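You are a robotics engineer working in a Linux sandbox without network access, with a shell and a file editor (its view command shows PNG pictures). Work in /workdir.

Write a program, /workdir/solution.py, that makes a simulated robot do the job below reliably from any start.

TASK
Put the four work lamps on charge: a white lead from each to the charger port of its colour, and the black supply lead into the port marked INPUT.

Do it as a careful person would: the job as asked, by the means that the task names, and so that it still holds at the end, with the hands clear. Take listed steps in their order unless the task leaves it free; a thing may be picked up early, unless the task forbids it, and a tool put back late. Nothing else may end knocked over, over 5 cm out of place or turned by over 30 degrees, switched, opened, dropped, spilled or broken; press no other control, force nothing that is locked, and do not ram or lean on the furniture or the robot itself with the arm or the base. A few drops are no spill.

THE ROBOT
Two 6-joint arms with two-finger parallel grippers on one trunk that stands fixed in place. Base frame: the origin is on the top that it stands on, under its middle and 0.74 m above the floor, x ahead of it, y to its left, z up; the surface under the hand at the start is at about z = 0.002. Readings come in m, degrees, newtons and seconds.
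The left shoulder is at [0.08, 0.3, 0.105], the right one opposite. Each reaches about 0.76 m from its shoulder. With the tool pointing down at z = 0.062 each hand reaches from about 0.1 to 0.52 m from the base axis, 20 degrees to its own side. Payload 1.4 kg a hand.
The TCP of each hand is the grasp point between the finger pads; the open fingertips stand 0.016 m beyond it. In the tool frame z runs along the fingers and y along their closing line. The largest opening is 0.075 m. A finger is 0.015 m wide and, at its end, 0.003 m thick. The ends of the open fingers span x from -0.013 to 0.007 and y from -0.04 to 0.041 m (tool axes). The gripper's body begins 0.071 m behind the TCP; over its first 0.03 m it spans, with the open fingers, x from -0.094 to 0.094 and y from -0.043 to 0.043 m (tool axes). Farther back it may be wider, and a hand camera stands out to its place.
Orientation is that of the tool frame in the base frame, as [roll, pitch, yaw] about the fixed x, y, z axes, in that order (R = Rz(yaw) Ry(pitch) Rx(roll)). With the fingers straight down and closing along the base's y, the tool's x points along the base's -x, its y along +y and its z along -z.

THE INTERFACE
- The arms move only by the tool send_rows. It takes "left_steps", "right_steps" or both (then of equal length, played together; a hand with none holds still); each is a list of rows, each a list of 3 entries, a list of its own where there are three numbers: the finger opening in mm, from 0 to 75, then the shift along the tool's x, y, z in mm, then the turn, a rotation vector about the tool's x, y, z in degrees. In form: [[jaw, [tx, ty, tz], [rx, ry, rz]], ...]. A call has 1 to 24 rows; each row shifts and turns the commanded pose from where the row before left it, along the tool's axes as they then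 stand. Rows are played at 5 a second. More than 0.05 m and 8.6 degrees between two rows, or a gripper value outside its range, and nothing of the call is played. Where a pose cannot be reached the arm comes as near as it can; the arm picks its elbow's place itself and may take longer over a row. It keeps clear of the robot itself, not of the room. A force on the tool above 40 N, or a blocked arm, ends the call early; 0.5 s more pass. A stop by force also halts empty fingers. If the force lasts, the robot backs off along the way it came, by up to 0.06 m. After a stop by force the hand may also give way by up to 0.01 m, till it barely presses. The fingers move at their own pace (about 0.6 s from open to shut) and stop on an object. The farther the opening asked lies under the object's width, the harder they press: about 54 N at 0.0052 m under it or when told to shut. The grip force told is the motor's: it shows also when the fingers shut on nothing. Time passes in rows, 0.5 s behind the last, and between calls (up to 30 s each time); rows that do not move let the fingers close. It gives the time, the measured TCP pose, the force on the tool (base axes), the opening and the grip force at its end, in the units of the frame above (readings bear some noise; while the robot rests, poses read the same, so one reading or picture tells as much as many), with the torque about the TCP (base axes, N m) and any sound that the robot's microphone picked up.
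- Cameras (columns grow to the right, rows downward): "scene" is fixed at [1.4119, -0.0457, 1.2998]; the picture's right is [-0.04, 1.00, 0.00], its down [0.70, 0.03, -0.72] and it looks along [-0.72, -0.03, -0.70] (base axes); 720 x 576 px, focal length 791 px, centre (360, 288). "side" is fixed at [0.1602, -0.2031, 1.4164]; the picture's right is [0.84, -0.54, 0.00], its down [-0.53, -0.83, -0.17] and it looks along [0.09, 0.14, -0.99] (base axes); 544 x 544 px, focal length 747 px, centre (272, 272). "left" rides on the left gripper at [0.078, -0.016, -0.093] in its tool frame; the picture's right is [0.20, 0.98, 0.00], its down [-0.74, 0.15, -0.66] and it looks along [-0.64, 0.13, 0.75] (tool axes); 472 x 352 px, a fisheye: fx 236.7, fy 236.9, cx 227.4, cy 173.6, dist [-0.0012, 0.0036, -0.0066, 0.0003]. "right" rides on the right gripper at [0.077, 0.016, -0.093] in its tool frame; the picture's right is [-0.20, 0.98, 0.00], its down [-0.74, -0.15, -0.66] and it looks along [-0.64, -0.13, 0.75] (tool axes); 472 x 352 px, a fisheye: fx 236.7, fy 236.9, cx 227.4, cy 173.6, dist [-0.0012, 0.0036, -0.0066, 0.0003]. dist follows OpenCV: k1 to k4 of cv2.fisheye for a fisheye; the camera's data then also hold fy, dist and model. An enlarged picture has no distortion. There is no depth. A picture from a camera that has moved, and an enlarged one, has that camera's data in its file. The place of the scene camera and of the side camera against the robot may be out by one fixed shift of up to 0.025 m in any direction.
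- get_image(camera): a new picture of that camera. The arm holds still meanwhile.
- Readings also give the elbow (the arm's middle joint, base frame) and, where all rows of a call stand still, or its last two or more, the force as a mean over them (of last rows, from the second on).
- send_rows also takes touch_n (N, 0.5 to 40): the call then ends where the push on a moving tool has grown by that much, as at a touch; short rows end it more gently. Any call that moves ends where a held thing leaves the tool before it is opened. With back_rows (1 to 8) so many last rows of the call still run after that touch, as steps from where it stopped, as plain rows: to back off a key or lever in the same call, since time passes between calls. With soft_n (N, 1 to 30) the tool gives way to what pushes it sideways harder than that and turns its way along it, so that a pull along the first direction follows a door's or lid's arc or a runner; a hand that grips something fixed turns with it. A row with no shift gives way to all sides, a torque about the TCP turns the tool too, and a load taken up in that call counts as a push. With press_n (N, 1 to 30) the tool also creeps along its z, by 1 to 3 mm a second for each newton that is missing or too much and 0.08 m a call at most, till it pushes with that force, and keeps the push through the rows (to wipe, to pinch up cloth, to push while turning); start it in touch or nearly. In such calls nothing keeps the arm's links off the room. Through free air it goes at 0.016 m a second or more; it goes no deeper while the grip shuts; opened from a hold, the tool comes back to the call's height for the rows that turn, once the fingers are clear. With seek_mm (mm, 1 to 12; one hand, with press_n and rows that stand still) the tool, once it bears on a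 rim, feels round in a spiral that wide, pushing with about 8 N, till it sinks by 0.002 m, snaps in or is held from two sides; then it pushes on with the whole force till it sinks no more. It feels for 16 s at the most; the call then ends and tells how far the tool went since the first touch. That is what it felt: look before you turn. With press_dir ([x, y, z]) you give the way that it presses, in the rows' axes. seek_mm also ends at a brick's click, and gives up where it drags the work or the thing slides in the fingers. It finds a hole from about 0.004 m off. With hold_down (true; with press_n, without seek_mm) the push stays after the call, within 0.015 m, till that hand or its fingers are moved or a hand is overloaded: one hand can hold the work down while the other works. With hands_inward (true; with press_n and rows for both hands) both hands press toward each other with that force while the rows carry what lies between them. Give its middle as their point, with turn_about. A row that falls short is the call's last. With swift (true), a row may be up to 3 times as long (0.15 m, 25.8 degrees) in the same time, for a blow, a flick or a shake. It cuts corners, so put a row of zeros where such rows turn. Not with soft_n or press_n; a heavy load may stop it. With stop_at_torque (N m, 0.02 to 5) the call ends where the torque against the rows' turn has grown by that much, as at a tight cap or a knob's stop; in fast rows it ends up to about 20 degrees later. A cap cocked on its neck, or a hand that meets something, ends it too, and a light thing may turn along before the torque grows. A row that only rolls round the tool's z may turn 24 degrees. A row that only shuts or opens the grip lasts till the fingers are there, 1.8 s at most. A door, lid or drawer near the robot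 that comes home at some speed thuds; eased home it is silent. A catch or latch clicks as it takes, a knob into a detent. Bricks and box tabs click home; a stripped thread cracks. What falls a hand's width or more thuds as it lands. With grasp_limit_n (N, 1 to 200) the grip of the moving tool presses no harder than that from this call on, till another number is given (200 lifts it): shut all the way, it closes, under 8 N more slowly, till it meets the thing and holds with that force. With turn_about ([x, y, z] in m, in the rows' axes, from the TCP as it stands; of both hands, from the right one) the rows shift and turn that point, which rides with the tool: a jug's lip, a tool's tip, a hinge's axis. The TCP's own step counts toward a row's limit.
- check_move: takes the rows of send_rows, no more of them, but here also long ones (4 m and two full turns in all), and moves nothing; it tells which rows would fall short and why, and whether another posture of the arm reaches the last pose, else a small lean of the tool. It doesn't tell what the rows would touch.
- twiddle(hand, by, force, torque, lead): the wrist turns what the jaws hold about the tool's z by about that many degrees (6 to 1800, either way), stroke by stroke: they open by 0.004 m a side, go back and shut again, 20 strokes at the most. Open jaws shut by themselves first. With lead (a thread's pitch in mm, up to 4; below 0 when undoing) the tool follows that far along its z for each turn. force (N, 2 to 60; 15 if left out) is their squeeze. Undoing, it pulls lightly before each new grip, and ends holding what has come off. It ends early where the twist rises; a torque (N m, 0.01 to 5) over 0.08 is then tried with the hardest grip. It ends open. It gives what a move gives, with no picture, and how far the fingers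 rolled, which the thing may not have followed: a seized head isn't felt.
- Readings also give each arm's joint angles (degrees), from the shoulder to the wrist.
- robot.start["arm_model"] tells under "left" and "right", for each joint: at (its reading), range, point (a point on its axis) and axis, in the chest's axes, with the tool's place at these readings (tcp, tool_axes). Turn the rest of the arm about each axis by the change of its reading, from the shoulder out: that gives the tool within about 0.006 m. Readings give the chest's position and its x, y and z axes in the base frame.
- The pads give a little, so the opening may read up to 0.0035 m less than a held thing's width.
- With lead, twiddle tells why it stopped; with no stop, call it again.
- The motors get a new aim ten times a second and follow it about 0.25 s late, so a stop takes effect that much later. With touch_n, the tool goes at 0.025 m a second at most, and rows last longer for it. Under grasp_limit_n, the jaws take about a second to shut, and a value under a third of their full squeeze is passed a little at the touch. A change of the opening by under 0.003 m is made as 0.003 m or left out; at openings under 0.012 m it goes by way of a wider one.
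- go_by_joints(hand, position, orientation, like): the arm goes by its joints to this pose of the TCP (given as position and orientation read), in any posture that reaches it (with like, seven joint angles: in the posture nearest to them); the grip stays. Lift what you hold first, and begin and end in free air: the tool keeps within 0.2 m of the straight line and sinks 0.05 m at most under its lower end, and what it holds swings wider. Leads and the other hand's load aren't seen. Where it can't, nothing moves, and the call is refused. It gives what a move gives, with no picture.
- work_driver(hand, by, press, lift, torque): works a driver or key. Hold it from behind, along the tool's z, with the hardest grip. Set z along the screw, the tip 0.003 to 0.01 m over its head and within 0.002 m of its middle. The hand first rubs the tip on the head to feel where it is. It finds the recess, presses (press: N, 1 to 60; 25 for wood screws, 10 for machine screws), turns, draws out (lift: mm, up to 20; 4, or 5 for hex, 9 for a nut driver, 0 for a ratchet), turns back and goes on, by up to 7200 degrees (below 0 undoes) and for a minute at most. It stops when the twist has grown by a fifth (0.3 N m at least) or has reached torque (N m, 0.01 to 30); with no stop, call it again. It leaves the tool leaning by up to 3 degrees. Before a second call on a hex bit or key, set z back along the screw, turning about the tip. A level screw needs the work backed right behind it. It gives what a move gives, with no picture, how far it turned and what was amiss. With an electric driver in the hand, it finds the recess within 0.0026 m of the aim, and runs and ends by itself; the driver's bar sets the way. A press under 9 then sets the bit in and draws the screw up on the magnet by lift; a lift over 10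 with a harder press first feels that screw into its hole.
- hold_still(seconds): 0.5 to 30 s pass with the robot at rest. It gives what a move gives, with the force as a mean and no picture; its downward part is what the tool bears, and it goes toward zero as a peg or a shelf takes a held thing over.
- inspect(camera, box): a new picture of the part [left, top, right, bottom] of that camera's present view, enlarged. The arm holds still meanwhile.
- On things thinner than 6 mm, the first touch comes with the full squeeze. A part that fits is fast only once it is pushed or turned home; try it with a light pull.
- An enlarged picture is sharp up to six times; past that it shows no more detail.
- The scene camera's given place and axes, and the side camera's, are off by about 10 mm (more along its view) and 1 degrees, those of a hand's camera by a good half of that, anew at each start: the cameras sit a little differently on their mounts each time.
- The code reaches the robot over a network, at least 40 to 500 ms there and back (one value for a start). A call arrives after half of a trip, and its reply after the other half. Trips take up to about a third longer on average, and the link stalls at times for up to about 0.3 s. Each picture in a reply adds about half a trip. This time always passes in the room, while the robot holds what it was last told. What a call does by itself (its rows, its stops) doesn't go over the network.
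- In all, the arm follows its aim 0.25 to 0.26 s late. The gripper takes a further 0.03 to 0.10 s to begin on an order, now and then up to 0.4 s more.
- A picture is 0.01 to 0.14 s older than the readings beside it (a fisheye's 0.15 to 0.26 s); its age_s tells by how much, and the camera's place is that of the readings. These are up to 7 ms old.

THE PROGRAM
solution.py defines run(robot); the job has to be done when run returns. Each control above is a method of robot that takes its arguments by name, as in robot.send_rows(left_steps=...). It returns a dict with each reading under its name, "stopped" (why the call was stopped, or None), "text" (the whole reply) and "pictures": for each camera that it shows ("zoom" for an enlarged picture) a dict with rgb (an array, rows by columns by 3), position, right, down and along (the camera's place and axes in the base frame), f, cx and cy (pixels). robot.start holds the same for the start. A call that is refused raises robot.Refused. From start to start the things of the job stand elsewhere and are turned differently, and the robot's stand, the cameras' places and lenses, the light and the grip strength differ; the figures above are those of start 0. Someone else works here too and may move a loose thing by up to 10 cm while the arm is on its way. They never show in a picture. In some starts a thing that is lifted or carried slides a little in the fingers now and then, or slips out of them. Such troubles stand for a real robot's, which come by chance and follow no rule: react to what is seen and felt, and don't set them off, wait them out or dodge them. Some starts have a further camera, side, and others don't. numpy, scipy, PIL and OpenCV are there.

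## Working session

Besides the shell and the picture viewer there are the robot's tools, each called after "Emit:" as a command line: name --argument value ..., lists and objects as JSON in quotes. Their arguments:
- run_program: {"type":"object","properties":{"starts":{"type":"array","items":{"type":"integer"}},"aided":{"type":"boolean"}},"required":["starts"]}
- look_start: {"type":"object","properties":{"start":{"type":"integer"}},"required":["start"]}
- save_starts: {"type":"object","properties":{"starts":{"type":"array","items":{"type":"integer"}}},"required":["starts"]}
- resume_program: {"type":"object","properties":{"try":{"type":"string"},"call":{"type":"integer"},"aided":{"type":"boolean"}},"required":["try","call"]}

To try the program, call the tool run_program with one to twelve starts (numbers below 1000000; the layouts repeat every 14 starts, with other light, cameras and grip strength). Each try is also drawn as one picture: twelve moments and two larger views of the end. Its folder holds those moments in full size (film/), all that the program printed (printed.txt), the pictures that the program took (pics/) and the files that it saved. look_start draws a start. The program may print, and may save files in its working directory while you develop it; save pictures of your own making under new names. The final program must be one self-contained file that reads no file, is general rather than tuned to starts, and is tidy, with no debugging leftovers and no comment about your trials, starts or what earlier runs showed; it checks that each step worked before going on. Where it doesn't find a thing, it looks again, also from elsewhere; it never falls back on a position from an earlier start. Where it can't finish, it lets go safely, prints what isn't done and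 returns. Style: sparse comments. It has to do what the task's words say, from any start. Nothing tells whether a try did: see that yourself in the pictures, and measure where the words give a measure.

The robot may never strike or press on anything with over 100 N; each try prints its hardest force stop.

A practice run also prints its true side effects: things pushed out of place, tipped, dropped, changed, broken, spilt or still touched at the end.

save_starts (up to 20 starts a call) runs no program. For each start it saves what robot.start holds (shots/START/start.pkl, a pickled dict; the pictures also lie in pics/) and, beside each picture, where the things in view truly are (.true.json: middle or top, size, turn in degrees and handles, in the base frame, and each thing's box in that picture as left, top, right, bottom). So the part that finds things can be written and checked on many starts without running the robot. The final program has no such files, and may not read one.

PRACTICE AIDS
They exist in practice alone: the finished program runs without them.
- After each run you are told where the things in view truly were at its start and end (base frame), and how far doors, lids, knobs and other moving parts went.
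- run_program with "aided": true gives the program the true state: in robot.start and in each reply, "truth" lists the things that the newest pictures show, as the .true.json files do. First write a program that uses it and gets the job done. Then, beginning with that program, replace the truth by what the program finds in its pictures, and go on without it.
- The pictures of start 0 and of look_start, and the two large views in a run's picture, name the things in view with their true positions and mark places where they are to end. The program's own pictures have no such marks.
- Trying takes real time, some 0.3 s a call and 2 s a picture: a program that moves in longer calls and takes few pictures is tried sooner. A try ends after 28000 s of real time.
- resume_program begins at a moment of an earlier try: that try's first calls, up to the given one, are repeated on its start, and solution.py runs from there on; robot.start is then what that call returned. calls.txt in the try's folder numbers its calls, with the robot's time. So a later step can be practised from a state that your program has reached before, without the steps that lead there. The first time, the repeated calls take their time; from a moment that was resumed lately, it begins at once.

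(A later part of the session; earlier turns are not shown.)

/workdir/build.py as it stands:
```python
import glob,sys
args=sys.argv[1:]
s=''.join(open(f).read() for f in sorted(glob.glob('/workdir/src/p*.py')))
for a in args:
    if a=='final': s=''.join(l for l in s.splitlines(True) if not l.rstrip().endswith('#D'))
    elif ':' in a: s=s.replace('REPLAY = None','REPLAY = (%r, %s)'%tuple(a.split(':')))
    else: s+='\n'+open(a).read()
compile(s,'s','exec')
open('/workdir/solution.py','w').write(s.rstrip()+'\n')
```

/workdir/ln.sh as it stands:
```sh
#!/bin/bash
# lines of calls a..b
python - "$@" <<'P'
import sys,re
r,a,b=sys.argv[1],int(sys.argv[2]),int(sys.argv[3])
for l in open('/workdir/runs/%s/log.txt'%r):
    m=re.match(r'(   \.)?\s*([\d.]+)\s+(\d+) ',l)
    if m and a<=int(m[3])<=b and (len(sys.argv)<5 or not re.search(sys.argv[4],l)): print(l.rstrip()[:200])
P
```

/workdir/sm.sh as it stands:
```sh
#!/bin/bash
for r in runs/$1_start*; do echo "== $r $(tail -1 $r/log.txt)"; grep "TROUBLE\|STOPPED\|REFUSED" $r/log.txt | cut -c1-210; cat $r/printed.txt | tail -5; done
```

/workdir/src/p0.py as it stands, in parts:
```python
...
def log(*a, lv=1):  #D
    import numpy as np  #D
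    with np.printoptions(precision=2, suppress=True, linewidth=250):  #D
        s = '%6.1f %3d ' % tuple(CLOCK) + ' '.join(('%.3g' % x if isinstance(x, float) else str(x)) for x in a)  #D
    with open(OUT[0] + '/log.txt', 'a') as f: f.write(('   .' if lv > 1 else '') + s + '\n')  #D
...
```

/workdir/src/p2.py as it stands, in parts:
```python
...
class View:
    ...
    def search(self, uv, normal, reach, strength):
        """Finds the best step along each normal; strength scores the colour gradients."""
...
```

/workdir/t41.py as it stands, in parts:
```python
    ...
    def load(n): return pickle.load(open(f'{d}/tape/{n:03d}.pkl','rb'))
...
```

```bash
cd /workdir; ./ln.sh 033_start112 476 500 " short |trim"; echo;  ./ln.sh 033_start123 322 345 " short |trim"
```

```text
   . 583.3 476 pic 476 left settle/visit/sight
 583.3 476 visit green (186 94 54, -2)
   . 586.5 477 move left [397.2 294.8 115. ] err [-0.1   1.5   2.01] [-0.21 -0.39  0.04 -0.03  0.08 -0.04] [-42.39  19.44 -28.19   8.81   0.44 -41.84]
   . 590.2 478 move right [337.    41.34  82.  ] err [-1.7   1.66  0.72] [ 0.3  -0.08 -0.02 -0.04 -0.04 -0.11] [ 46.28  21.14 -24.94   1.13   0.66  46.08]
   . 590.2 479 pic 479 right fetch/pick/refind
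 590.2 479 refind flat (303 41 7, 180) -> (304 41 8, -178) 0.882
   . 593.3 480 move right [320.74  41.34  38.72] err [ 0.26 -1.04 -3.6 ] [-0.17  0.43  0.14 -0.12 -0.15 -0.08] [ 1.17 -0.82 11.74 -8.57 -0.35 -0.4 ]
   . 593.3 481 pic 481 right fetch/pick/hover
 593.3 481 hover [-1.22 -0.59  0.23 18.88  1.54 25.67] 9.82 1 -0.555
   . 595.4 482 move right [318.68  41.59  28.26] err [ 1.02  0.01 -3.54] [-0.06  0.77 -0.5   0.17  0.15  0.2 ] [ 0.4  -0.76  2.78 -2.6   0.27  0.65]
 595.4 482 snug [1.02 0.01 3.76]
   . 596.8 483 move right [318.68  41.59  28.26] err [ 0.32 -0.09 -2.24] [-0.01  0.17  0.21 -0.3   0.09  0.15] [ 0.06 -0.77  0.5  -0.17 -0.15 -0.2 ]
 596.8 483 snug [ 0.32 -0.09  5.06]
   . 598.1 484 move right [318.68  41.59  28.26] err [1.32 0.61 0.46] [-0.08  0.17 -0.42  0.12  0.03  0.18] [ 0.01 -0.17 -0.21  0.3  -0.09 -0.15]
 598.1 484 snug [1.32 0.61 7.76]
   . 600.9 486 move right [318.68  41.59  15.96] err [ 1.72  1.71 12.46] [-0.01 -0.73 -1.68  1.57  0.06  0.15] [ 0.07  0.07  3.16 -3.24 -0.03 -0.09]
 602.1 487 gap 0 [4.3 3.4 5.5] [2.72 1.81 7.96]
 602.1 487 TROUBLE serve the fingers missed a plug serve/fetch/pick
   . 605.9 490 move right [322.   43.4  82. ] err [0.8  1.6  2.22] [ 0.07 -0.1  -0.4  -0.07  0.02 -0.03] [  0.     0.27 -12.37  12.1   -0.     0.  ]
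 605.9 490 SERVE green port
   . 609.5 491 move right [ 397.6 -294.7  122.4] err [ 0.4  -2.2   1.12] [-0.29  0.05 -0.34  0.23  0.23  0.22] [-47.87 -19.18  22.31  -0.64  -0.44 -46.27]
   . 612.5 492 move left [231.37  94.44 100.  ] err [-0.97  0.76 -0.09] [-0.03 -0.1   0.18  0.06 -0.15 -0.35] [ 42.89 -18.36  27.69  -8.92  -0.72  42.4 ]
   . 612.5 493 pic 493 left settle/visit/sight
 612.5 493 visit green (188 95 54, -1)
   . 615.8 494 move left [397.2 294.8 115. ] err [-0.4   1.    1.92] [-0.02 -0.19 -0.18  0.26  0.31  0.04] [-42.67  18.79 -27.79   8.78   0.76 -42.02]
   . 619.5 495 move right [335.56  42.08  82.  ] err [-1.06  1.32 -1.28] [ 0.16  0.17  0.02 -0.12 -0.16 -0.09] [ 46.86  20.87 -24.58   0.94   0.47  44.6 ]
   . 619.5 496 pic 496 right fetch/pick/refind
 619.5 496 refind flat (302 41 10, -178) -> (304 41 8, -178) 0.888
   . 622.4 497 move right [320.74  41.3   39.14] err [ 0.46 -0.    2.48] [-0.12 -0.38  0.08 -0.04 -0.18 -0.01] [ 0.99 -1.27 11.97 -8.54 -0.25  1.1 ]
   . 622.4 498 pic 498 right fetch/pick/hover
 622.4 498 hover [-0.58 -0.11 -0.16 20.39  1.26 32.36] 9.5 1 -0.53
   . 624.6 499 move right [317.51  42.71  27.94] err [0.29 1.59 0.98] [ 0.02 -0.05 -0.14 -0.14 -0.19  0.19] [ 0.6   0.11  2.9  -2.82  0.34  0.43]
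 624.6 499 snug [0.29 1.59 8.28]

   . 439.2 322 pic 322 left settle/visit/sight
 439.2 322 visit green (185 102 54, 2)
   . 442.2 323 move left [401.67  54.4   82.  ] err [-1.27 -0.4   2.04] [ 0.13 -0.64  0.61 -0.28 -0.04 -0.06] [-10.11  39.63 -53.07  12.19   0.17  -7.49]
   . 442.2 324 pic 324 left fetch/pick/refind
 442.2 324 refind flat (368 53 5, -178) -> (367 50 6, -172) 0.908
   . 445.4 325 move left [383.76  52.38  36.47] err [-2.66  2.32 -3.23] [-0.11 -0.06  0.99 -0.19 -0.06  0.16] [ 0.6  -1.46 13.95 -9.54 -0.67  6.51]
   . 445.4 326 pic 326 left fetch/pick/hover
 445.4 326 hover [ 0.95 -1.3   0.11 15.44 -2.69 26.03] 7.7 1 -0.535
   . 447.6 327 move left [382.31  52.33  34.84] err [-0.21  0.77 -4.7 ] [-0.06  0.74 -0.07  0.    0.01 -0.07] [ 0.37 -0.87  0.82 -1.23  0.5   0.31]
   . 447.6 328 pic 328 left fetch/pick/hover
 447.6 328 hover [ 0.91 -0.6   0.12 17.09 -1.56 22.7 ] 7.74 0.992 -0.435
   . 449.6 329 move left [381.9   51.64  26.22] err [-0.2   1.06 -2.57] [-0.13  0.42 -0.03  0.08 -0.07 -0.12] [ 0.2  -0.53  1.67 -1.89  0.05  0.1 ]
 449.6 329 snug [-0.2   1.06  4.73]
   . 451.2 330 move left [381.9   51.64  26.22] err [ 2.2  -0.74  1.03] [-0.11 -0.28  0.12 -0.59 -0.08 -0.06] [ 0.13 -0.42  0.03 -0.08  0.07  0.12]
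 451.2 330 snug [ 2.2  -0.74  8.33]
   . 453.9 332 move left [381.9   51.64  13.92] err [ 2.1  -0.94 12.43] [-0.05 -0.96 -1.36  1.37 -0.02 -0.09] [ 0.12  0.71  1.96 -2.07  0.07  0.08]
 455.1 333 gap 0 [ 3.4 -1.5  4.4] [ 2.6  -0.84  7.83]
 455.1 333 TROUBLE serve the fingers missed a plug serve/fetch/pick
   . 459.0 336 move left [384.1  51.   82. ] err [ 0.6  -0.2  -3.16] [-0.04  0.58 -0.2  -0.02 -0.05 -0.05] [  0.    -0.44 -11.75  12.18   0.     0.  ]
 459.0 336 SERVE green port
   . 461.5 337 move left [229.71 102.23 100.  ] err [-0.21 -1.23  2.44] [ 0.25 -0.08 -0.51  0.4   0.08  0.26] [  8.98 -36.05  46.53 -10.46  -0.12   0.68]
   . 461.5 338 pic 338 left settle/visit/sight
 461.5 338 visit green (185 102 54, 2)
   . 464.6 339 move left [398.64  54.1   82.  ] err [-0.44  1.6   0.22] [-0.09 -0.53  0.84 -0.4   0.15 -0.07] [-10.51  37.6  -49.48  10.67   0.15  -2.1 ]
   . 464.6 340 pic 340 left fetch/pick/refind
 464.6 340 refind flat (365 49 8, -172) -> (366 48 6, -169) 0.923
   . 467.7 341 move left [383.33  51.41  36.83] err [ 0.27  1.09 -1.51] [-0.19  0.21  0.05 -0.03 -0.15 -0.24] [ 1.11 -0.56 11.74 -8.84 -0.56  3.38]
   . 467.7 342 pic 342 left fetch/pick/hover
 467.7 342 hover [ 0.56 -0.44 -0.34 19.05 -0.94 28.12] 7.54 1 -0.575
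   . 469.9 343 move left [381.36  51.24  25.97] err [ 0.04 -0.64 -0.45] [ 0.07  0.33 -0.43  0.28 -0.01  0.02] [ 0.37 -0.47  2.85 -2.74  0.25  0.72]
 469.9 343 snug [ 0.04 -0.64  6.85]
   . 472.8 345 move left [381.36  51.24  13.67] err [-0.76 -0.04  4.45] [ 0.03 -0.22 -0.61  0.95 -0.08 -0.01] [-0.07  0.19  2.37 -2.74  0.01 -0.02]
```

```bash
cd /workdir; python build.py; python -c "import ast;ast.parse(open('solution.py').read())"
```

```text
(no output)
```

Emit:
run_program --starts '[116,124,125,126,127,128,129,130,131,132,133,134]'

```text
start 116: the program ran to its end; ended at 1215 s after 834 calls; force stops 0; side effects: none; picture: runs/034_start116/film.png
truly, at the start (base frame, m): white lead middle [0.417, -0.486, 0.004]; white flat plug middle [0.33, -0.431, 0.007], turned 66.0 degrees; white round plug middle [0.304, -0.475, 0.007], turned 73.0 degrees; white lead middle [0.405, -0.38, 0.004]; white flat plug middle [0.326, -0.307, 0.007], turned 59.0 degrees; white round plug middle [0.299, -0.353, 0.007], turned 62.0 degrees; white lead middle [0.419, 0.008, 0.004]; white flat plug middle [0.315, -0.024, 0.007], turned 93.0 degrees; white round plug middle [0.312, 0.03, 0.007], turned 93.0 degrees; white lead middle [0.331, 0.128, 0.004]; white flat plug middle [0.241, 0.066, 0.007], turned 110.0 degrees; white round plug middle [0.222, 0.117, 0.007], turned 110.0 degrees; black supply lead middle [0.348, -0.124, 0.004]; black round plug middle [0.297, -0.184, 0.007], turned 86.0 degrees; lantern deck middle [0.382, 0.368, 0.028], turned 82.0 degrees; led board middle [0.211, 0.282, 0.043], turned 90.0 degrees
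truly, at the end (base frame, m): white lead middle [0.331, -0.38, 0.014]; white flat plug middle [0.234, -0.279, 0.028], turned 90.0 degrees; white round plug middle [0.233, -0.48, 0.028], turned 90.0 degrees; white lead middle [0.333, -0.279, 0.013]; white flat plug middle [0.234, -0.183, 0.028], turned 90.0 degrees; white round plug middle [0.233, -0.371, 0.028], turned 91.0 degrees; white lead middle [0.325, -0.129, 0.015]; white flat plug middle [0.234, -0.247, 0.028], turned 90.0 degrees; white round plug middle [0.233, -0.012, 0.028], turned 90.0 degrees; white lead middle [0.318, -0.016, 0.014]; white flat plug middle [0.234, -0.151, 0.028], turned 90.0 degrees; white round plug middle [0.233, 0.108, 0.028], turned 90.0 degrees; black supply lead middle [0.321, -0.145, 0.008]; black round plug middle [0.233, -0.215, 0.028], turned 91.0 degrees; lantern deck middle [0.382, 0.368, 0.028], turned 82.0 degrees; led board middle [0.211, 0.282, 0.043], turned 90.0 degrees

start 124: the program ran to its end; ended at 879 s after 804 calls; force stops 0; side effects: none; picture: runs/034_start124/film.png
truly, at the start (base frame, m): white lead middle [0.467, -0.361, 0.004]; white flat plug middle [0.359, -0.351, 0.007], turned 99.0 degrees; white round plug middle [0.367, -0.404, 0.007], turned 99.0 degrees; white lead middle [0.451, -0.24, 0.004]; white flat plug middle [0.348, -0.204, 0.007], turned 85.0 degrees; white round plug middle [0.343, -0.258, 0.007], turned 85.0 degrees; white lead middle [0.46, 0.005, 0.004]; white flat plug middle [0.352, -0.008, 0.007], turned 83.0 degrees; white round plug middle [0.358, 0.046, 0.007], turned 83.0 degrees; white lead middle [0.46, 0.17, 0.004]; white flat plug middle [0.351, 0.158, 0.007], turned 82.0 degrees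; white round plug middle [0.359, 0.212, 0.007], turned 82.0 degrees; black supply lead middle [0.34, -0.03, 0.005]; black round plug middle [0.274, -0.091, 0.007], turned 94.0 degrees; lantern deck middle [0.382, 0.468, 0.028], turned 82.0 degrees; yellow work lamp middle [0.188, -0.252, 0.028], turned 96.0 degrees
truly, at the end (base frame, m): white lead middle [0.331, -0.281, 0.014]; white flat plug middle [0.234, -0.179, 0.027], turned 90.0 degrees; white round plug middle [0.233, -0.384, 0.028], turned 91.0 degrees; white lead middle [0.335, -0.169, 0.013]; white flat plug middle [0.234, -0.083, 0.028], turned 90.0 degrees; white round plug middle [0.234, -0.252, 0.028], turned 90.0 degrees; white lead middle [0.326, -0.029, 0.014]; white flat plug middle [0.234, -0.147, 0.028], turned 90.0 degrees; white round plug middle [0.233, 0.087, 0.027], turned 89.0 degrees; white lead middle [0.318, 0.08, 0.013]; white flat plug middle [0.234, -0.051, 0.027], turned 90.0 degrees; white round plug middle [0.233, 0.213, 0.028], turned 89.0 degrees; black supply lead middle [0.321, -0.055, 0.009]; black round plug middle [0.233, -0.115, 0.027], turned 91.0 degrees; lantern deck middle [0.382, 0.468, 0.028], turned 82.0 degrees; yellow work lamp middle [0.185, -0.252, 0.028], turned 90.0 degrees

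start 125: the program ran to its end; ended at 977 s after 797 calls; force stops 0; side effects: none; picture: runs/034_start125/film.png
truly, at the start (base frame, m): white lead middle [0.43, -0.339, 0.004]; white flat plug middle [0.324, -0.363, 0.007], turned 117.0 degrees; white round plug middle [0.348, -0.411, 0.007], turned 117.0 degrees; white lead middle [0.426, -0.222, 0.004]; white flat plug middle [0.325, -0.182, 0.007], turned 83.0 degrees; white round plug middle [0.318, -0.236, 0.007], turned 83.0 degrees; white lead middle [0.489, -0.002, 0.003]; white flat plug middle [0.387, 0.036, 0.007], turned 55.0 degrees; white round plug middle [0.418, 0.081, 0.007], turned 55.0 degrees; white lead middle [0.437, 0.243, 0.004]; white flat plug middle [0.349, 0.178, 0.007], turned 112.0 degrees; white round plug middle [0.329, 0.229, 0.007], turned 112.0 degrees; black supply lead middle [0.344, -0.029, 0.004]; black round plug middle [0.287, -0.099, 0.007], turned 85.0 degrees; lantern deck middle [0.382, 0.468, 0.028], turned 82.0 degrees; yellow work lamp middle [0.215, -0.265, 0.028], turned 88.0 degrees
truly, at the end (base frame, m): white lead middle [0.331, -0.278, 0.015]; white flat plug middle [0.234, -0.179, 0.029], turned 91.0 degrees; white round plug middle [0.233, -0.378, 0.028], turned 91.0 degrees; white lead middle [0.333, -0.176, 0.013]; white flat plug middle [0.234, -0.083, 0.028], turned 90.0 degrees; white round plug middle [0.233, -0.264, 0.028], turned 90.0 degrees; white lead middle [0.322, -0.021, 0.016]; white flat plug middle [0.234, -0.147, 0.028], turned 90.0 degrees; white round plug middle [0.233, 0.105, 0.028], turned 90.0 degrees; white lead middle [0.321, 0.076, 0.014]; white flat plug middle [0.234, -0.051, 0.028],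 turned 90.0 degrees; white round plug middle [0.233, 0.201, 0.028], turned 90.0 degrees; black supply lead middle [0.322, -0.042, 0.008]; black round plug middle [0.233, -0.115, 0.027], turned 90.0 degrees; lantern deck middle [0.382, 0.468, 0.028], turned 82.0 degrees; led board middle [0.211, 0.382, 0.043], turned 90.0 degrees

start 126: the program ran to its end; ended at 1175 s after 843 calls; force stops 0; side effects: none; picture: runs/034_start126/film.png
truly, at the start (base frame, m): white lead middle [0.456, -0.433, 0.003]; white flat plug middle [0.363, -0.376, 0.007], turned 73.0 degrees; white round plug middle [0.347, -0.427, 0.007], turned 73.0 degrees; white lead middle [0.434, -0.193, 0.004]; white flat plug middle [0.33, -0.228, 0.007], turned 123.0 degrees; white round plug middle [0.359, -0.274, 0.007], turned 123.0 degrees; white lead middle [0.42, 0.056, 0.004]; white flat plug middle [0.313, 0.078, 0.007], turned 64.0 degrees; white round plug middle [0.336, 0.127, 0.007], turned 64.0 degrees; white lead middle [0.491, 0.221, 0.002]; white flat plug middle [0.387, 0.188, 0.007], turned 93.0 degrees; white round plug middle [0.384, 0.242, 0.007], turned 93.0 degrees; black supply lead middle [0.353, -0.018, 0.004]; black round plug middle [0.308, -0.081, 0.007], turned 92.0 degrees; lantern deck middle [0.382, 0.468, 0.028], turned 82.0 degrees; yellow work lamp middle [0.205, -0.259, 0.028], turned 95.0 degrees
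truly, at the end (base frame, m): white lead middle [0.331, -0.281, 0.014]; white flat plug middle [0.234, -0.179, 0.028], turned 90.0 degrees; white round plug middle [0.233, -0.38, 0.028], turned 90.0 degrees; white lead middle [0.334, -0.174, 0.013]; white flat plug middle [0.234, -0.083, 0.028], turned 90.0 degrees; white round plug middle [0.233, -0.26, 0.028], turned 90.0 degrees; white lead middle [0.324, -0.026, 0.015]; white flat plug middle [0.234, -0.147, 0.028], turned 91.0 degrees; white round plug middle [0.233, 0.095, 0.028], turned 89.0 degrees; white lead middle [0.321, 0.076, 0.013]; white flat plug middle [0.234, -0.051, 0.027], turned 90.0 degrees; white round plug middle [0.233, 0.202, 0.028], turned 90.0 degrees; black supply lead middle [0.321, -0.047, 0.007]; black round plug middle [0.233, -0.115, 0.027], turned 90.0 degrees; lantern deck middle [0.382, 0.468, 0.028], turned 82.0 degrees; led board middle [0.211, 0.382, 0.043], turned 90.0 degrees

start 127: the program ran to its end; ended at 1000 s after 800 calls; force stops 0; side effects: none; picture: runs/034_start127/film.png
truly, at the start (base frame, m): white lead middle [0.456, -0.355, 0.004]; white flat plug middle [0.348, -0.374, 0.007], turned 115.0 degrees; white round plug middle [0.37, -0.423, 0.007], turned 115.0 degrees; white lead middle [0.411, -0.257, 0.004]; white flat plug middle [0.303, -0.268, 0.007], turned 110.0 degrees; white round plug middle [0.321, -0.319, 0.007], turned 110.0 degrees; white lead middle [0.502, 0.06, 0.001]; white flat plug middle [0.395, 0.037, 0.007], turned 88.0 degrees; white round plug middle [0.397, 0.091, 0.007], turned 88.0 degrees; white lead middle [0.395, 0.246, 0.004]; white flat plug middle [0.3, 0.193, 0.007], turned 105.0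 degrees; white round plug middle [0.286, 0.245, 0.007], turned 105.0 degrees; black supply lead middle [0.353, -0.036, 0.004]; black round plug middle [0.321, -0.144, 0.007], turned 91.0 degrees; lantern deck middle [0.382, 0.468, 0.028], turned 82.0 degrees; yellow work lamp middle [0.208, -0.271, 0.028], turned 95.0 degrees
truly, at the end (base frame, m): white lead middle [0.33, -0.285, 0.014]; white flat plug middle [0.234, -0.179, 0.028], turned 90.0 degrees; white round plug middle [0.233, -0.388, 0.028], turned 91.0 degrees; white lead middle [0.333, -0.177, 0.014]; white flat plug middle [0.234, -0.083, 0.028], turned 90.0 degrees; white round plug middle [0.233, -0.271, 0.028], turned 91.0 degrees; white lead middle [0.324, -0.027, 0.014]; white flat plug middle [0.234, -0.147, 0.028], turned 90.0 degrees; white round plug middle [0.233, 0.091, 0.028], turned 90.0 degrees; white lead middle [0.323, 0.072, 0.015]; white flat plug middle [0.234, -0.051, 0.028], turned 89.0 degrees; white round plug middle [0.233, 0.195, 0.028], turned 90.0 degrees; black supply lead middle [0.322, -0.034, 0.007]; black round plug middle [0.233, -0.115, 0.028], turned 91.0 degrees; lantern deck middle [0.382, 0.468, 0.028], turned 82.0 degrees; led board middle [0.211, 0.382, 0.043], turned 90.0 degrees

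start 128: the program ran to its end; ended at 1114 s after 731 calls; force stops 0; side effects: none; picture: runs/034_start128/film.png
truly, at the start (base frame, m): white lead middle [0.391, -0.332, 0.004]; white flat plug middle [0.283, -0.324, 0.007], turned 100.0 degrees; white round plug middle [0.292, -0.377, 0.007], turned 100.0 degrees; white lead middle [0.434, -0.149, 0.004]; white flat plug middle [0.326, -0.164, 0.007], turned 112.0 degrees; white round plug middle [0.346, -0.214, 0.007], turned 112.0 degrees; white lead middle [0.455, 0.071, 0.004]; white flat plug middle [0.351, 0.04, 0.007], turned 92.0 degrees; white round plug middle [0.348, 0.094, 0.007], turned 92.0 degrees; white lead middle [0.382, 0.21, 0.004]; white flat plug middle [0.273, 0.203, 0.007], turned 79.0 degrees; white round plug middle [0.283, 0.256, 0.007], turned 79.0 degrees; black supply lead middle [0.348, -0.025, 0.004]; black round plug middle [0.295, -0.095, 0.007], turned 96.0 degrees; lantern deck middle [0.382, 0.468, 0.028], turned 82.0 degrees; yellow work lamp middle [0.207, -0.249, 0.028], turned 87.0 degrees
truly, at the end (base frame, m): white lead middle [0.332, -0.279, 0.014]; white flat plug middle [0.234, -0.179, 0.028], turned 90.0 degrees; white round plug middle [0.233, -0.376, 0.028], turned 91.0 degrees; white lead middle [0.335, -0.168, 0.013]; white flat plug middle [0.234, -0.083, 0.028], turned 90.0 degrees; white round plug middle [0.233, -0.249, 0.028], turned 90.0 degrees; white lead middle [0.321, -0.02, 0.016]; white flat plug middle [0.234, -0.147, 0.028], turned 90.0 degrees; white round plug middle [0.233, 0.106, 0.028], turned 90.0 degrees; white lead middle [0.32, 0.078, 0.014]; white flat plug middle [0.234, -0.051, 0.028], turned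 90.0 degrees; white round plug middle [0.233, 0.206, 0.028], turned 90.0 degrees; black supply lead middle [0.321, -0.046, 0.008]; black round plug middle [0.233, -0.115, 0.028], turned 91.0 degrees; lantern deck middle [0.382, 0.468, 0.028], turned 82.0 degrees; led board middle [0.211, 0.424, 0.043], turned 90.0 degrees

start 129: the program ran to its end; ended at 904 s after 769 calls; force stops 0; side effects: none; picture: runs/034_start129/film.png
truly, at the start (base frame, m): white lead middle [0.425, -0.378, 0.004]; white flat plug middle [0.316, -0.371, 0.007], turned 101.0 degrees; white round plug middle [0.326, -0.424, 0.007], turned 101.0 degrees; white lead middle [0.408, -0.273, 0.004]; white flat plug middle [0.3, -0.26, 0.007], turned 97.0 degrees; white round plug middle [0.306, -0.313, 0.007], turned 97.0 degrees; white lead middle [0.43, 0.058, 0.004]; white flat plug middle [0.321, 0.054, 0.007], turned 78.0 degrees; white round plug middle [0.332, 0.107, 0.007], turned 78.0 degrees; white lead middle [0.41, 0.198, 0.004]; white flat plug middle [0.3, 0.196, 0.007], turned 77.0 degrees; white round plug middle [0.313, 0.248, 0.007], turned 77.0 degrees; black supply lead middle [0.358, -0.017, 0.004]; black round plug middle [0.326, -0.086, 0.007], turned 91.0 degrees; lantern deck middle [0.382, 0.468, 0.028], turned 82.0 degrees; led board middle [0.211, 0.382, 0.043], turned 90.0 degrees
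truly, at the end (base frame, m): white lead middle [0.332, -0.277, 0.014]; white flat plug middle [0.234, -0.179, 0.028], turned 91.0 degrees; white round plug middle [0.233, -0.376, 0.028], turned 91.0 degrees; white lead middle [0.333, -0.176, 0.013]; white flat plug middle [0.234, -0.083, 0.028], turned 90.0 degrees; white round plug middle [0.233, -0.269, 0.028], turned 91.0 degrees; white lead middle [0.322, -0.022, 0.013]; white flat plug middle [0.234, -0.147, 0.028], turned 91.0 degrees; white round plug middle [0.233, 0.102, 0.027], turned 89.0 degrees; white lead middle [0.317, 0.084, 0.013]; white flat plug middle [0.234, -0.051, 0.027], turned 90.0 degrees; white round plug middle [0.233, 0.218, 0.027], turned 89.0 degrees; black supply lead middle [0.321, -0.046, 0.007]; black round plug middle [0.234, -0.115, 0.027], turned 91.0 degrees; lantern deck middle [0.382, 0.468, 0.028], turned 82.0 degrees; led board middle [0.211, 0.382, 0.043], turned 90.0 degrees

start 130: the program ran to its end; ended at 995 s after 812 calls; force stops 0; side effects: none; picture: runs/034_start130/film.png
truly, at the start (base frame, m): white lead middle [0.417, -0.486, 0.004]; white flat plug middle [0.33, -0.431, 0.007], turned 66.0 degrees; white round plug middle [0.304, -0.475, 0.007], turned 73.0 degrees; white lead middle [0.405, -0.38, 0.004]; white flat plug middle [0.326, -0.307, 0.007], turned 59.0 degrees; white round plug middle [0.299, -0.353, 0.007], turned 62.0 degrees; white lead middle [0.419, 0.008, 0.004]; white flat plug middle [0.315, -0.024, 0.007], turned 93.0 degrees; white round plug middle [0.312, 0.03, 0.007], turned 93.0 degrees; white lead middle [0.331, 0.128, 0.004]; white flat plug middle [0.241, 0.066, 0.007], turned 110.0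 degrees; white round plug middle [0.222, 0.117, 0.007], turned 110.0 degrees; black supply lead middle [0.348, -0.124, 0.004]; black round plug middle [0.297, -0.184, 0.007], turned 86.0 degrees; lantern deck middle [0.382, 0.368, 0.028], turned 82.0 degrees; led board middle [0.211, 0.282, 0.043], turned 90.0 degrees
truly, at the end (base frame, m): white lead middle [0.331, -0.378, 0.015]; white flat plug middle [0.234, -0.278, 0.028], turned 92.0 degrees; white round plug middle [0.233, -0.479, 0.028], turned 91.0 degrees; white lead middle [0.333, -0.279, 0.013]; white flat plug middle [0.234, -0.183, 0.028], turned 90.0 degrees; white round plug middle [0.233, -0.371, 0.028], turned 90.0 degrees; white lead middle [0.325, -0.129, 0.015]; white flat plug middle [0.234, -0.247, 0.028], turned 90.0 degrees; white round plug middle [0.233, -0.012, 0.028], turned 90.0 degrees; white lead middle [0.319, -0.018, 0.014]; white flat plug middle [0.234, -0.151, 0.028], turned 90.0 degrees; white round plug middle [0.233, 0.109, 0.028], turned 90.0 degrees; black supply lead middle [0.321, -0.145, 0.008]; black round plug middle [0.233, -0.215, 0.028], turned 91.0 degrees; lantern deck middle [0.382, 0.368, 0.028], turned 82.0 degrees; led board middle [0.211, 0.282, 0.043], turned 90.0 degrees

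start 131: the program ran to its end; ended at 905 s after 747 calls; force stops 0; side effects: none; picture: runs/034_start131/film.png
truly, at the start (base frame, m): white lead middle [0.467, -0.339, 0.004]; white flat plug middle [0.357, -0.343, 0.007], turned 107.0 degrees; white round plug middle [0.373, -0.395, 0.007], turned 107.0 degrees; white lead middle [0.491, -0.224, 0.002]; white flat plug middle [0.399, -0.165, 0.007], turned 72.0 degrees; white round plug middle [0.382, -0.216, 0.007], turned 72.0 degrees; white lead middle [0.402, 0.011, 0.004]; white flat plug middle [0.297, -0.021, 0.007], turned 93.0 degrees; white round plug middle [0.294, 0.033, 0.007], turned 93.0 degrees; white lead middle [0.425, 0.171, 0.004]; white flat plug middle [0.318, 0.146, 0.007], turned 89.0 degrees; white round plug middle [0.319, 0.2, 0.007], turned 89.0 degrees; black supply lead middle [0.347, -0.023, 0.005]; black round plug middle [0.294, -0.085, 0.007], turned 85.0 degrees; lantern deck middle [0.382, 0.468, 0.028], turned 82.0 degrees; yellow work lamp middle [0.207, -0.263, 0.028], turned 84.0 degrees
truly, at the end (base frame, m): white lead middle [0.33, -0.284, 0.014]; white flat plug middle [0.234, -0.179, 0.028], turned 90.0 degrees; white round plug middle [0.233, -0.386, 0.028], turned 90.0 degrees; white lead middle [0.333, -0.175, 0.013]; white flat plug middle [0.234, -0.083, 0.028], turned 90.0 degrees; white round plug middle [0.233, -0.263, 0.028], turned 90.0 degrees; white lead middle [0.324, -0.024, 0.014]; white flat plug middle [0.234, -0.147, 0.028], turned 90.0 degrees; white round plug middle [0.233, 0.096, 0.028], turned 90.0 degrees; white lead middle [0.322, 0.075, 0.013]; white flat plug middle [0.234, -0.051, 0.027], turned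 91.0 degrees; white round plug middle [0.233, 0.2, 0.028], turned 90.0 degrees; black supply lead middle [0.321, -0.051, 0.009]; black round plug middle [0.233, -0.115, 0.028], turned 91.0 degrees; lantern deck middle [0.382, 0.468, 0.028], turned 82.0 degrees; led board middle [0.211, 0.382, 0.043], turned 90.0 degrees

start 132: the program ran to its end; ended at 849 s after 719 calls; force stops 0; side effects: none; picture: runs/034_start132/film.png
truly, at the start (base frame, m): white lead middle [0.465, -0.351, 0.004]; white flat plug middle [0.356, -0.327, 0.007], turned 97.0 degrees; white round plug middle [0.362, -0.381, 0.007], turned 95.0 degrees; white lead middle [0.449, -0.243, 0.004]; white flat plug middle [0.362, -0.182, 0.007], turned 69.0 degrees; white round plug middle [0.338, -0.23, 0.007], turned 74.0 degrees; white lead middle [0.395, 0.051, 0.004]; white flat plug middle [0.289, 0.076, 0.007], turned 62.0 degrees; white round plug middle [0.313, 0.124, 0.007], turned 62.0 degrees; white lead middle [0.48, 0.187, 0.003]; white flat plug middle [0.372, 0.201, 0.007], turned 68.0 degrees; white round plug middle [0.392, 0.251, 0.007], turned 68.0 degrees; black supply lead middle [0.352, -0.035, 0.004]; black round plug middle [0.314, -0.138, 0.007], turned 98.0 degrees; lantern deck middle [0.382, 0.468, 0.028], turned 82.0 degrees; yellow work lamp middle [0.216, -0.259, 0.028], turned 92.0 degrees
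truly, at the end (base frame, m): white lead middle [0.332, -0.28, 0.014]; white flat plug middle [0.234, -0.179, 0.028], turned 90.0 degrees; white round plug middle [0.233, -0.378, 0.028], turned 90.0 degrees; white lead middle [0.334, -0.174, 0.013]; white flat plug middle [0.234, -0.083, 0.028], turned 90.0 degrees; white round plug middle [0.233, -0.26, 0.028], turned 90.0 degrees; white lead middle [0.324, -0.025, 0.015]; white flat plug middle [0.234, -0.147, 0.028], turned 90.0 degrees; white round plug middle [0.233, 0.096, 0.028], turned 90.0 degrees; white lead middle [0.319, 0.08, 0.014]; white flat plug middle [0.234, -0.051, 0.028], turned 90.0 degrees; white round plug middle [0.233, 0.209, 0.027], turned 90.0 degrees; black supply lead middle [0.321, -0.039, 0.008]; black round plug middle [0.233, -0.115, 0.028], turned 91.0 degrees; lantern deck middle [0.382, 0.468, 0.028], turned 82.0 degrees; led board middle [0.211, 0.382, 0.043], turned 90.0 degrees

start 133: the program ran to its end; ended at 1052 s after 811 calls; force stops 0; side effects: none; picture: runs/034_start133/film.png
truly, at the start (base frame, m): white lead middle [0.447, -0.338, 0.004]; white flat plug middle [0.338, -0.347, 0.007], turned 105.0 degrees; white round plug middle [0.355, -0.397, 0.007], turned 110.0 degrees; white lead middle [0.494, -0.235, 0.002]; white flat plug middle [0.379, -0.206, 0.007], turned 80.0 degrees; white round plug middle [0.397, -0.263, 0.007], turned 91.0 degrees; white lead middle [0.378, -0.043, 0.004]; white flat plug middle [0.269, -0.057, 0.007], turned 83.0 degrees; white round plug middle [0.275, -0.004, 0.007], turned 83.0 degrees; white lead middle [0.397, 0.106, 0.004]; white flat plug middle [0.289, 0.089, 0.007], turned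 85.0 degrees; white round plug middle [0.294, 0.143, 0.007], turned 85.0 degrees; black supply lead middle [0.35, -0.038, 0.006]; black round plug middle [0.309, -0.139, 0.007], turned 90.0 degrees; lantern deck middle [0.382, 0.468, 0.028], turned 82.0 degrees; led board middle [0.211, 0.382, 0.043], turned 90.0 degrees
truly, at the end (base frame, m): white lead middle [0.329, -0.284, 0.014]; white flat plug middle [0.234, -0.179, 0.028], turned 91.0 degrees; white round plug middle [0.233, -0.392, 0.028], turned 91.0 degrees; white lead middle [0.334, -0.173, 0.013]; white flat plug middle [0.234, -0.083, 0.028], turned 90.0 degrees; white round plug middle [0.233, -0.258, 0.028], turned 90.0 degrees; white lead middle [0.323, -0.028, 0.014]; white flat plug middle [0.234, -0.147, 0.029], turned 90.0 degrees; white round plug middle [0.233, 0.098, 0.028], turned 89.0 degrees; white lead middle [0.322, 0.075, 0.013]; white flat plug middle [0.234, -0.051, 0.027], turned 90.0 degrees; white round plug middle [0.233, 0.2, 0.028], turned 90.0 degrees; black supply lead middle [0.318, -0.023, 0.007]; black round plug middle [0.233, -0.115, 0.027], turned 90.0 degrees; lantern deck middle [0.382, 0.468, 0.028], turned 82.0 degrees; led board middle [0.211, 0.382, 0.043], turned 90.0 degrees

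start 134: the program ran to its end; ended at 954 s after 710 calls; force stops 0; side effects: none; picture: runs/034_start134/film.png
truly, at the start (base frame, m): white lead middle [0.455, -0.302, 0.004]; white flat plug middle [0.348, -0.324, 0.007], turned 116.0 degrees; white round plug middle [0.372, -0.373, 0.007], turned 116.0 degrees; white lead middle [0.388, -0.166, 0.004]; white flat plug middle [0.279, -0.167, 0.007], turned 105.0 degrees; white round plug middle [0.292, -0.22, 0.007], turned 105.0 degrees; white lead middle [0.432, 0.063, 0.004]; white flat plug middle [0.327, 0.092, 0.007], turned 61.0 degrees; white round plug middle [0.353, 0.139, 0.007], turned 61.0 degrees; white lead middle [0.391, 0.208, 0.004]; white flat plug middle [0.286, 0.178, 0.007], turned 91.0 degrees; white round plug middle [0.285, 0.232, 0.007], turned 91.0 degrees; black supply lead middle [0.348, -0.029, 0.004]; black round plug middle [0.298, -0.103, 0.007], turned 83.0 degrees; lantern deck middle [0.382, 0.468, 0.028], turned 82.0 degrees; led board middle [0.211, 0.382, 0.043], turned 90.0 degrees
truly, at the end (base frame, m): white lead middle [0.33, -0.285, 0.014]; white flat plug middle [0.234, -0.179, 0.028], turned 90.0 degrees; white round plug middle [0.234, -0.387, 0.028], turned 90.0 degrees; white lead middle [0.333, -0.176, 0.013]; white flat plug middle [0.234, -0.083, 0.028], turned 90.0 degrees; white round plug middle [0.233, -0.264, 0.028], turned 90.0 degrees; white lead middle [0.325, -0.028, 0.015]; white flat plug middle [0.234, -0.147, 0.028], turned 90.0 degrees; white round plug middle [0.233, 0.089, 0.028], turned 90.0 degrees; white lead middle [0.319, 0.079, 0.015]; white flat plug middle [0.234, -0.051, 0.028], turned 90.0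 degrees; white round plug middle [0.233, 0.209, 0.028], turned 90.0 degrees; black supply lead middle [0.322, -0.04, 0.007]; black round plug middle [0.233, -0.115, 0.027], turned 91.0 degrees; lantern deck middle [0.382, 0.468, 0.028], turned 82.0 degrees; led board middle [0.211, 0.382, 0.043], turned 90.0 degrees
```

```bash
cd /workdir; ./sm.sh 034; python - <<'E'
import glob,json
for s in range(14):
    T=set()
    for f in glob.glob('/workdir/shots/%d/pics/*.true.json'%s):
        for t in json.load(open(f))['things']:
            if 'board' in t['name']: T.add((t['name'],tuple(t['centre']),tuple(t.get('size',()))))
    print(s,T)
E
```

```text
== runs/034_start116 1214.8 834 END []
 726.1 472 TROUBLE serve the fingers missed a plug serve/shove/pick
 950.6 627 TROUBLE serve the fingers missed a plug serve/fetch/pick
1101.9 743 STOPPED right stopped in row 5 (right hand): the arm was blocked; the commanded pose is now the measured one [] [ 0.5 -1.5 -0.7] 0.0086
1150.3 787 STOPPED right stopped in row 3 (right hand): the arm was blocked; the commanded pose is now the measured one [] [ 1.1 -1.1  0.2] 0.0085
== runs/034_start124  878.8 804 END []
== runs/034_start125  977.0 797 END []
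 715.4 567 STOPPED right stopped in row 3 (right hand): the arm was blocked (hand on something outside); the commanded pose is now the measured one [] [ 1.3 -0.8  0.5] 0.0086
== runs/034_start126 1174.7 843 END []
== runs/034_start127  999.9 800 END []
 832.8 654 STOPPED left None ["r as the arm canrow 1 (row 1: the arm would meet the robot's body; short by 0.02 m and 5.0 degrees)"] [19.3 -3.1 -1.4] 0.0086
== runs/034_start128 1113.4 731 END []
== runs/034_start129  903.6 769 END []
== runs/034_start130  994.9 812 END []
 939.5 765 STOPPED right stopped in row 5 (right hand): the arm was blocked; the commanded pose is now the measured one [] [ 0.2 -1.7 -0.2] 0.0087
== runs/034_start131  904.8 747 END []
== runs/034_start132  848.7 719 END []
== runs/034_start133 1051.4 811 END []
 684.0 507 STOPPED right stopped in row 3 (right hand): the arm was blocked (hand on something outside); the commanded pose is now the measured one [] [ 2.2 -0.8 -0.8] 0.0085
 687.0 510 STOPPED right stopped in row 8 (right hand): the arm was blocked (hand on something outside); the commanded pose is now the measured one [] [ 2.1 -0.2  1.8] 0.0085
== runs/034_start134  954.0 710 END []
0 set()
1 set()
2 {('led board', (0.211, 0.382, 0.043), (0.014, 0.002, 0.07))}
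3 {('led board', (0.211, 0.382, 0.043), (0.014, 0.002, 0.07))}
4 {('led board', (0.211, 0.282, 0.043), (0.014, 0.002, 0.07))}
5 set()
6 set()
7 {('led board', (0.211, 0.382, 0.043), (0.014, 0.002, 0.07))}
8 {('led board', (0.211, 0.382, 0.043), (0.014, 0.002, 0.07))}
9 {('led board', (0.211, 0.382, 0.043), (0.014, 0.002, 0.07))}
10 set()
11 {('led board', (0.211, 0.382, 0.043), (0.014, 0.002, 0.07))}
12 set()
13 set()
```

View /workdir/runs/034_start128/film.png

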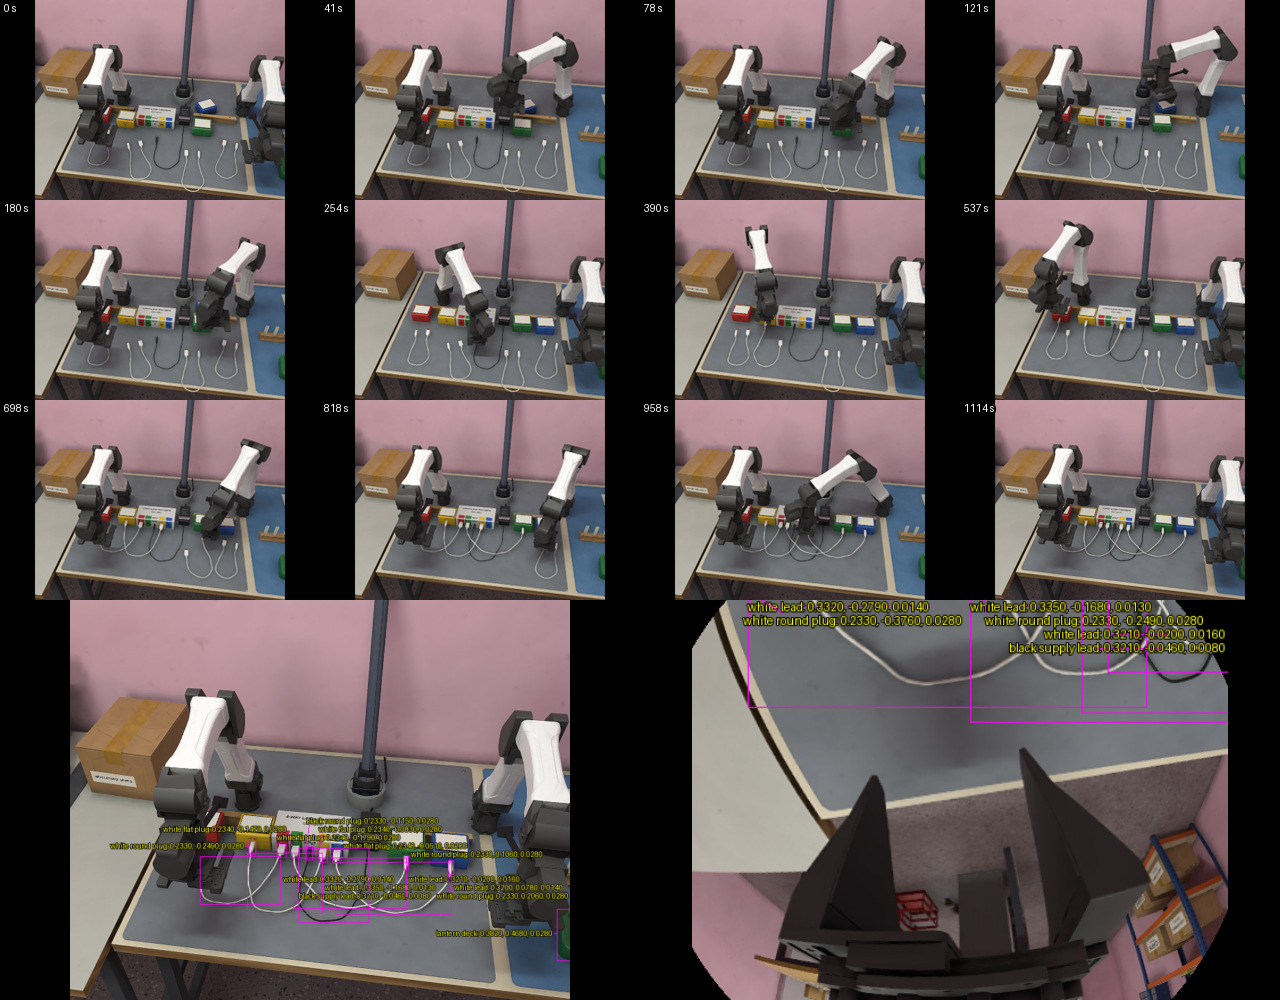

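```bash
cd /workdir; cat > t78.py <<'E'
import glob,re,numpy as np,sys
np.set_printoptions(precision=2,suppress=True,linewidth=200)
D={}
def add(k,v,r): D.setdefault(k,[]).append((v,r))
for r in sorted(glob.glob('runs/%s_start*'%sys.argv[1])):
    L=open(r+'/log.txt').read().split('\n'); r=r[5:].replace('_start',':')
    add('n calib pics',sum('calibrate' in l for l in L),r)
    add('n charger views',sum('find_the_charger' in l and 'pic' in l for l in L),r)
    add('n lamp views',sum('find_the_lamps' in l and 'pic' in l for l in L),r)
    add('n scan views',sum(' scan ' in l and 'pic' not in l for l in L),r)
    add('n picks',sum(' gap ' in l for l in L),r)
    add('n squares',sum(' pushed ' in l for l in L),r)
    add('n over lamp',sum(' over lamp ' in l for l in L),r)
    prev=''
    for l in L:
        m=re.match(r'(   \.)?\s*([\d.]+)\s+(\d+) (.*)',l)
        if not m: continue
        t=m[4]; w=t.split(); rr=r+':'+m[3]
        if w[0]=='mount': add('mount q',float(w[-1]),rr)
        if w[0]=='plug': add('scan merit '+w[1],float(re.search(r'\) ([\d.]+)',t)[1]),rr)
        if w[0]=='refind': add('refind '+w[1],float(w[-1]),rr)
        if w[0]=='hover': add('hover share',float(w[-2]),rr)
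        if w[0]=='hold':
            add('hold share '+w[1],float(w[-2]),rr); add('hold gap '+w[1],float(w[-1]),rr)
            o=np.array(re.search(r'\[(.*?)\]',t)[1].split(),float); add('hold pitch',o[1],rr); add('hold x',o[3],rr); add('hold z',o[5],rr)
        if w[0]=='seated': add('seated share',float(w[-1]),rr)
        if w[0]=='carried': add('lamp gap',float(w[-1])*1000,rr)
        if w[0]=='lined':
            o=np.array(re.search(r'\[(.*?)\]',t)[1].split(),float); add('lined miss',np.hypot(*o[1:]),rr)
        if w[0]=='pair': add('pair cost',max(eval(t[5:]) or [0]),rr)
        if w[0]=='pic' and 'sight' in w[-1].split('/')[-1:] and prev==w[-1] : add('second sight',1,rr)
        prev=w[-1] if w[0]=='pic' else ''
for k,v in sorted(D.items()):
    v.sort(); a=np.array([x[0] for x in v]); print('%-18s %4d'%(k,len(a)),np.percentile(a,[0,2,50,98,100]),v[0][1],v[min(1,len(v)-1)][1],'..',v[-1][1])
E
python t78.py "03[234]"
```

```text
hold gap black       72 [8.5 8.5 8.6 8.7 8.7] 032:104:114 032:104:119 .. 034:130:154
hold gap flat       296 [14.8 14.8 15.  15.2 15.4] 032:105:388 032:105:433 .. 033:115:203
hold gap round      308 [8.4 8.4 8.6 8.6 8.8] 032:107:201 032:107:206 .. 034:134:387
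hold pitch          676 [-10.41  -1.46   0.11   1.99   9.78] 032:107:271 032:110:324 .. 032:102:259
hold share black     72 [0.79 0.82 0.93 0.98 0.99] 034:134:96 033:119:131 .. 034:125:110
hold share flat     296 [0.55 0.92 0.99 1.   1.  ] 032:105:800 032:102:259 .. 034:134:577
hold share round    308 [0.74 0.78 0.91 0.97 1.  ] 033:116:581 033:121:199 .. 033:118:524
hold x              676 [-5.94 -2.46 -0.48  1.59  2.59] 032:105:800 034:125:611 .. 034:127:246
hold z              676 [-2.5  -0.61 -0.02  0.55  4.88] 034:124:507 034:124:512 .. 032:102:259
hover share         511 [0.   0.89 0.98 1.   1.  ] 032:100:849 032:105:792 .. 034:134:484
lamp gap             27 [69.7 69.7 69.9 70.  70. ] 032:102:127 033:116:127 .. 033:121:124
lined miss          327 [0.03 0.12 0.53 1.85 2.96] 033:117:423 033:115:279 .. 034:131:589
mount q              72 [0.89 0.95 0.98 1.   1.  ] 032:108:5 033:122:5 .. 034:125:11
n calib pics         36 [4. 4. 4. 4. 4.] 032:100 032:101 .. 034:134
n charger views      36 [1. 1. 1. 2. 2.] 032:100 032:101 .. 034:134
n lamp views         36 [3. 3. 5. 5. 5.] 032:106 032:108 .. 034:133
n over lamp          36 [0. 0. 4. 8. 8.] 032:101 032:106 .. 034:133
n picks              36 [ 9.   9.  12.  16.5 20. ] 032:103 033:117 .. 033:116
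n scan views         36 [ 7.   7.   7.  11.3 19. ] 032:100 032:101 .. 033:122
n squares            36 [4. 4. 4. 4. 4.] 032:100 032:101 .. 034:134
pair cost            36 [ 49.   49.   76.5 141.  141. ] 032:102:74 034:130:74 .. 033:117:74
refind black         36 [0.68 0.71 0.79 0.85 0.88] 034:116:143 034:126:105 .. 032:109:102
refind flat         233 [0.57 0.72 0.94 1.   1.  ] 032:105:790 032:100:861 .. 033:118:374
refind round        160 [0.8  0.83 0.89 0.96 0.96] 033:116:76 032:110:412 .. 032:111:265
scan merit black     36 [0.78 0.78 0.83 0.88 0.89] 032:103:74 034:124:77 .. 032:105:63
scan merit flat     144 [0.7  0.81 0.94 0.98 0.99] 032:111:74 032:107:76 .. 034:133:63
scan merit round    144 [0.77 0.78 0.86 0.93 0.97] 032:105:63 032:106:77 .. 033:114:74
seated share        834 [0.12 0.99 1.   1.   1.  ] 032:105:770 032:105:764 .. 034:134:709
second sight         12 [1. 1. 1. 1. 1.] 033:116:418 033:116:446 .. 033:116:753
```

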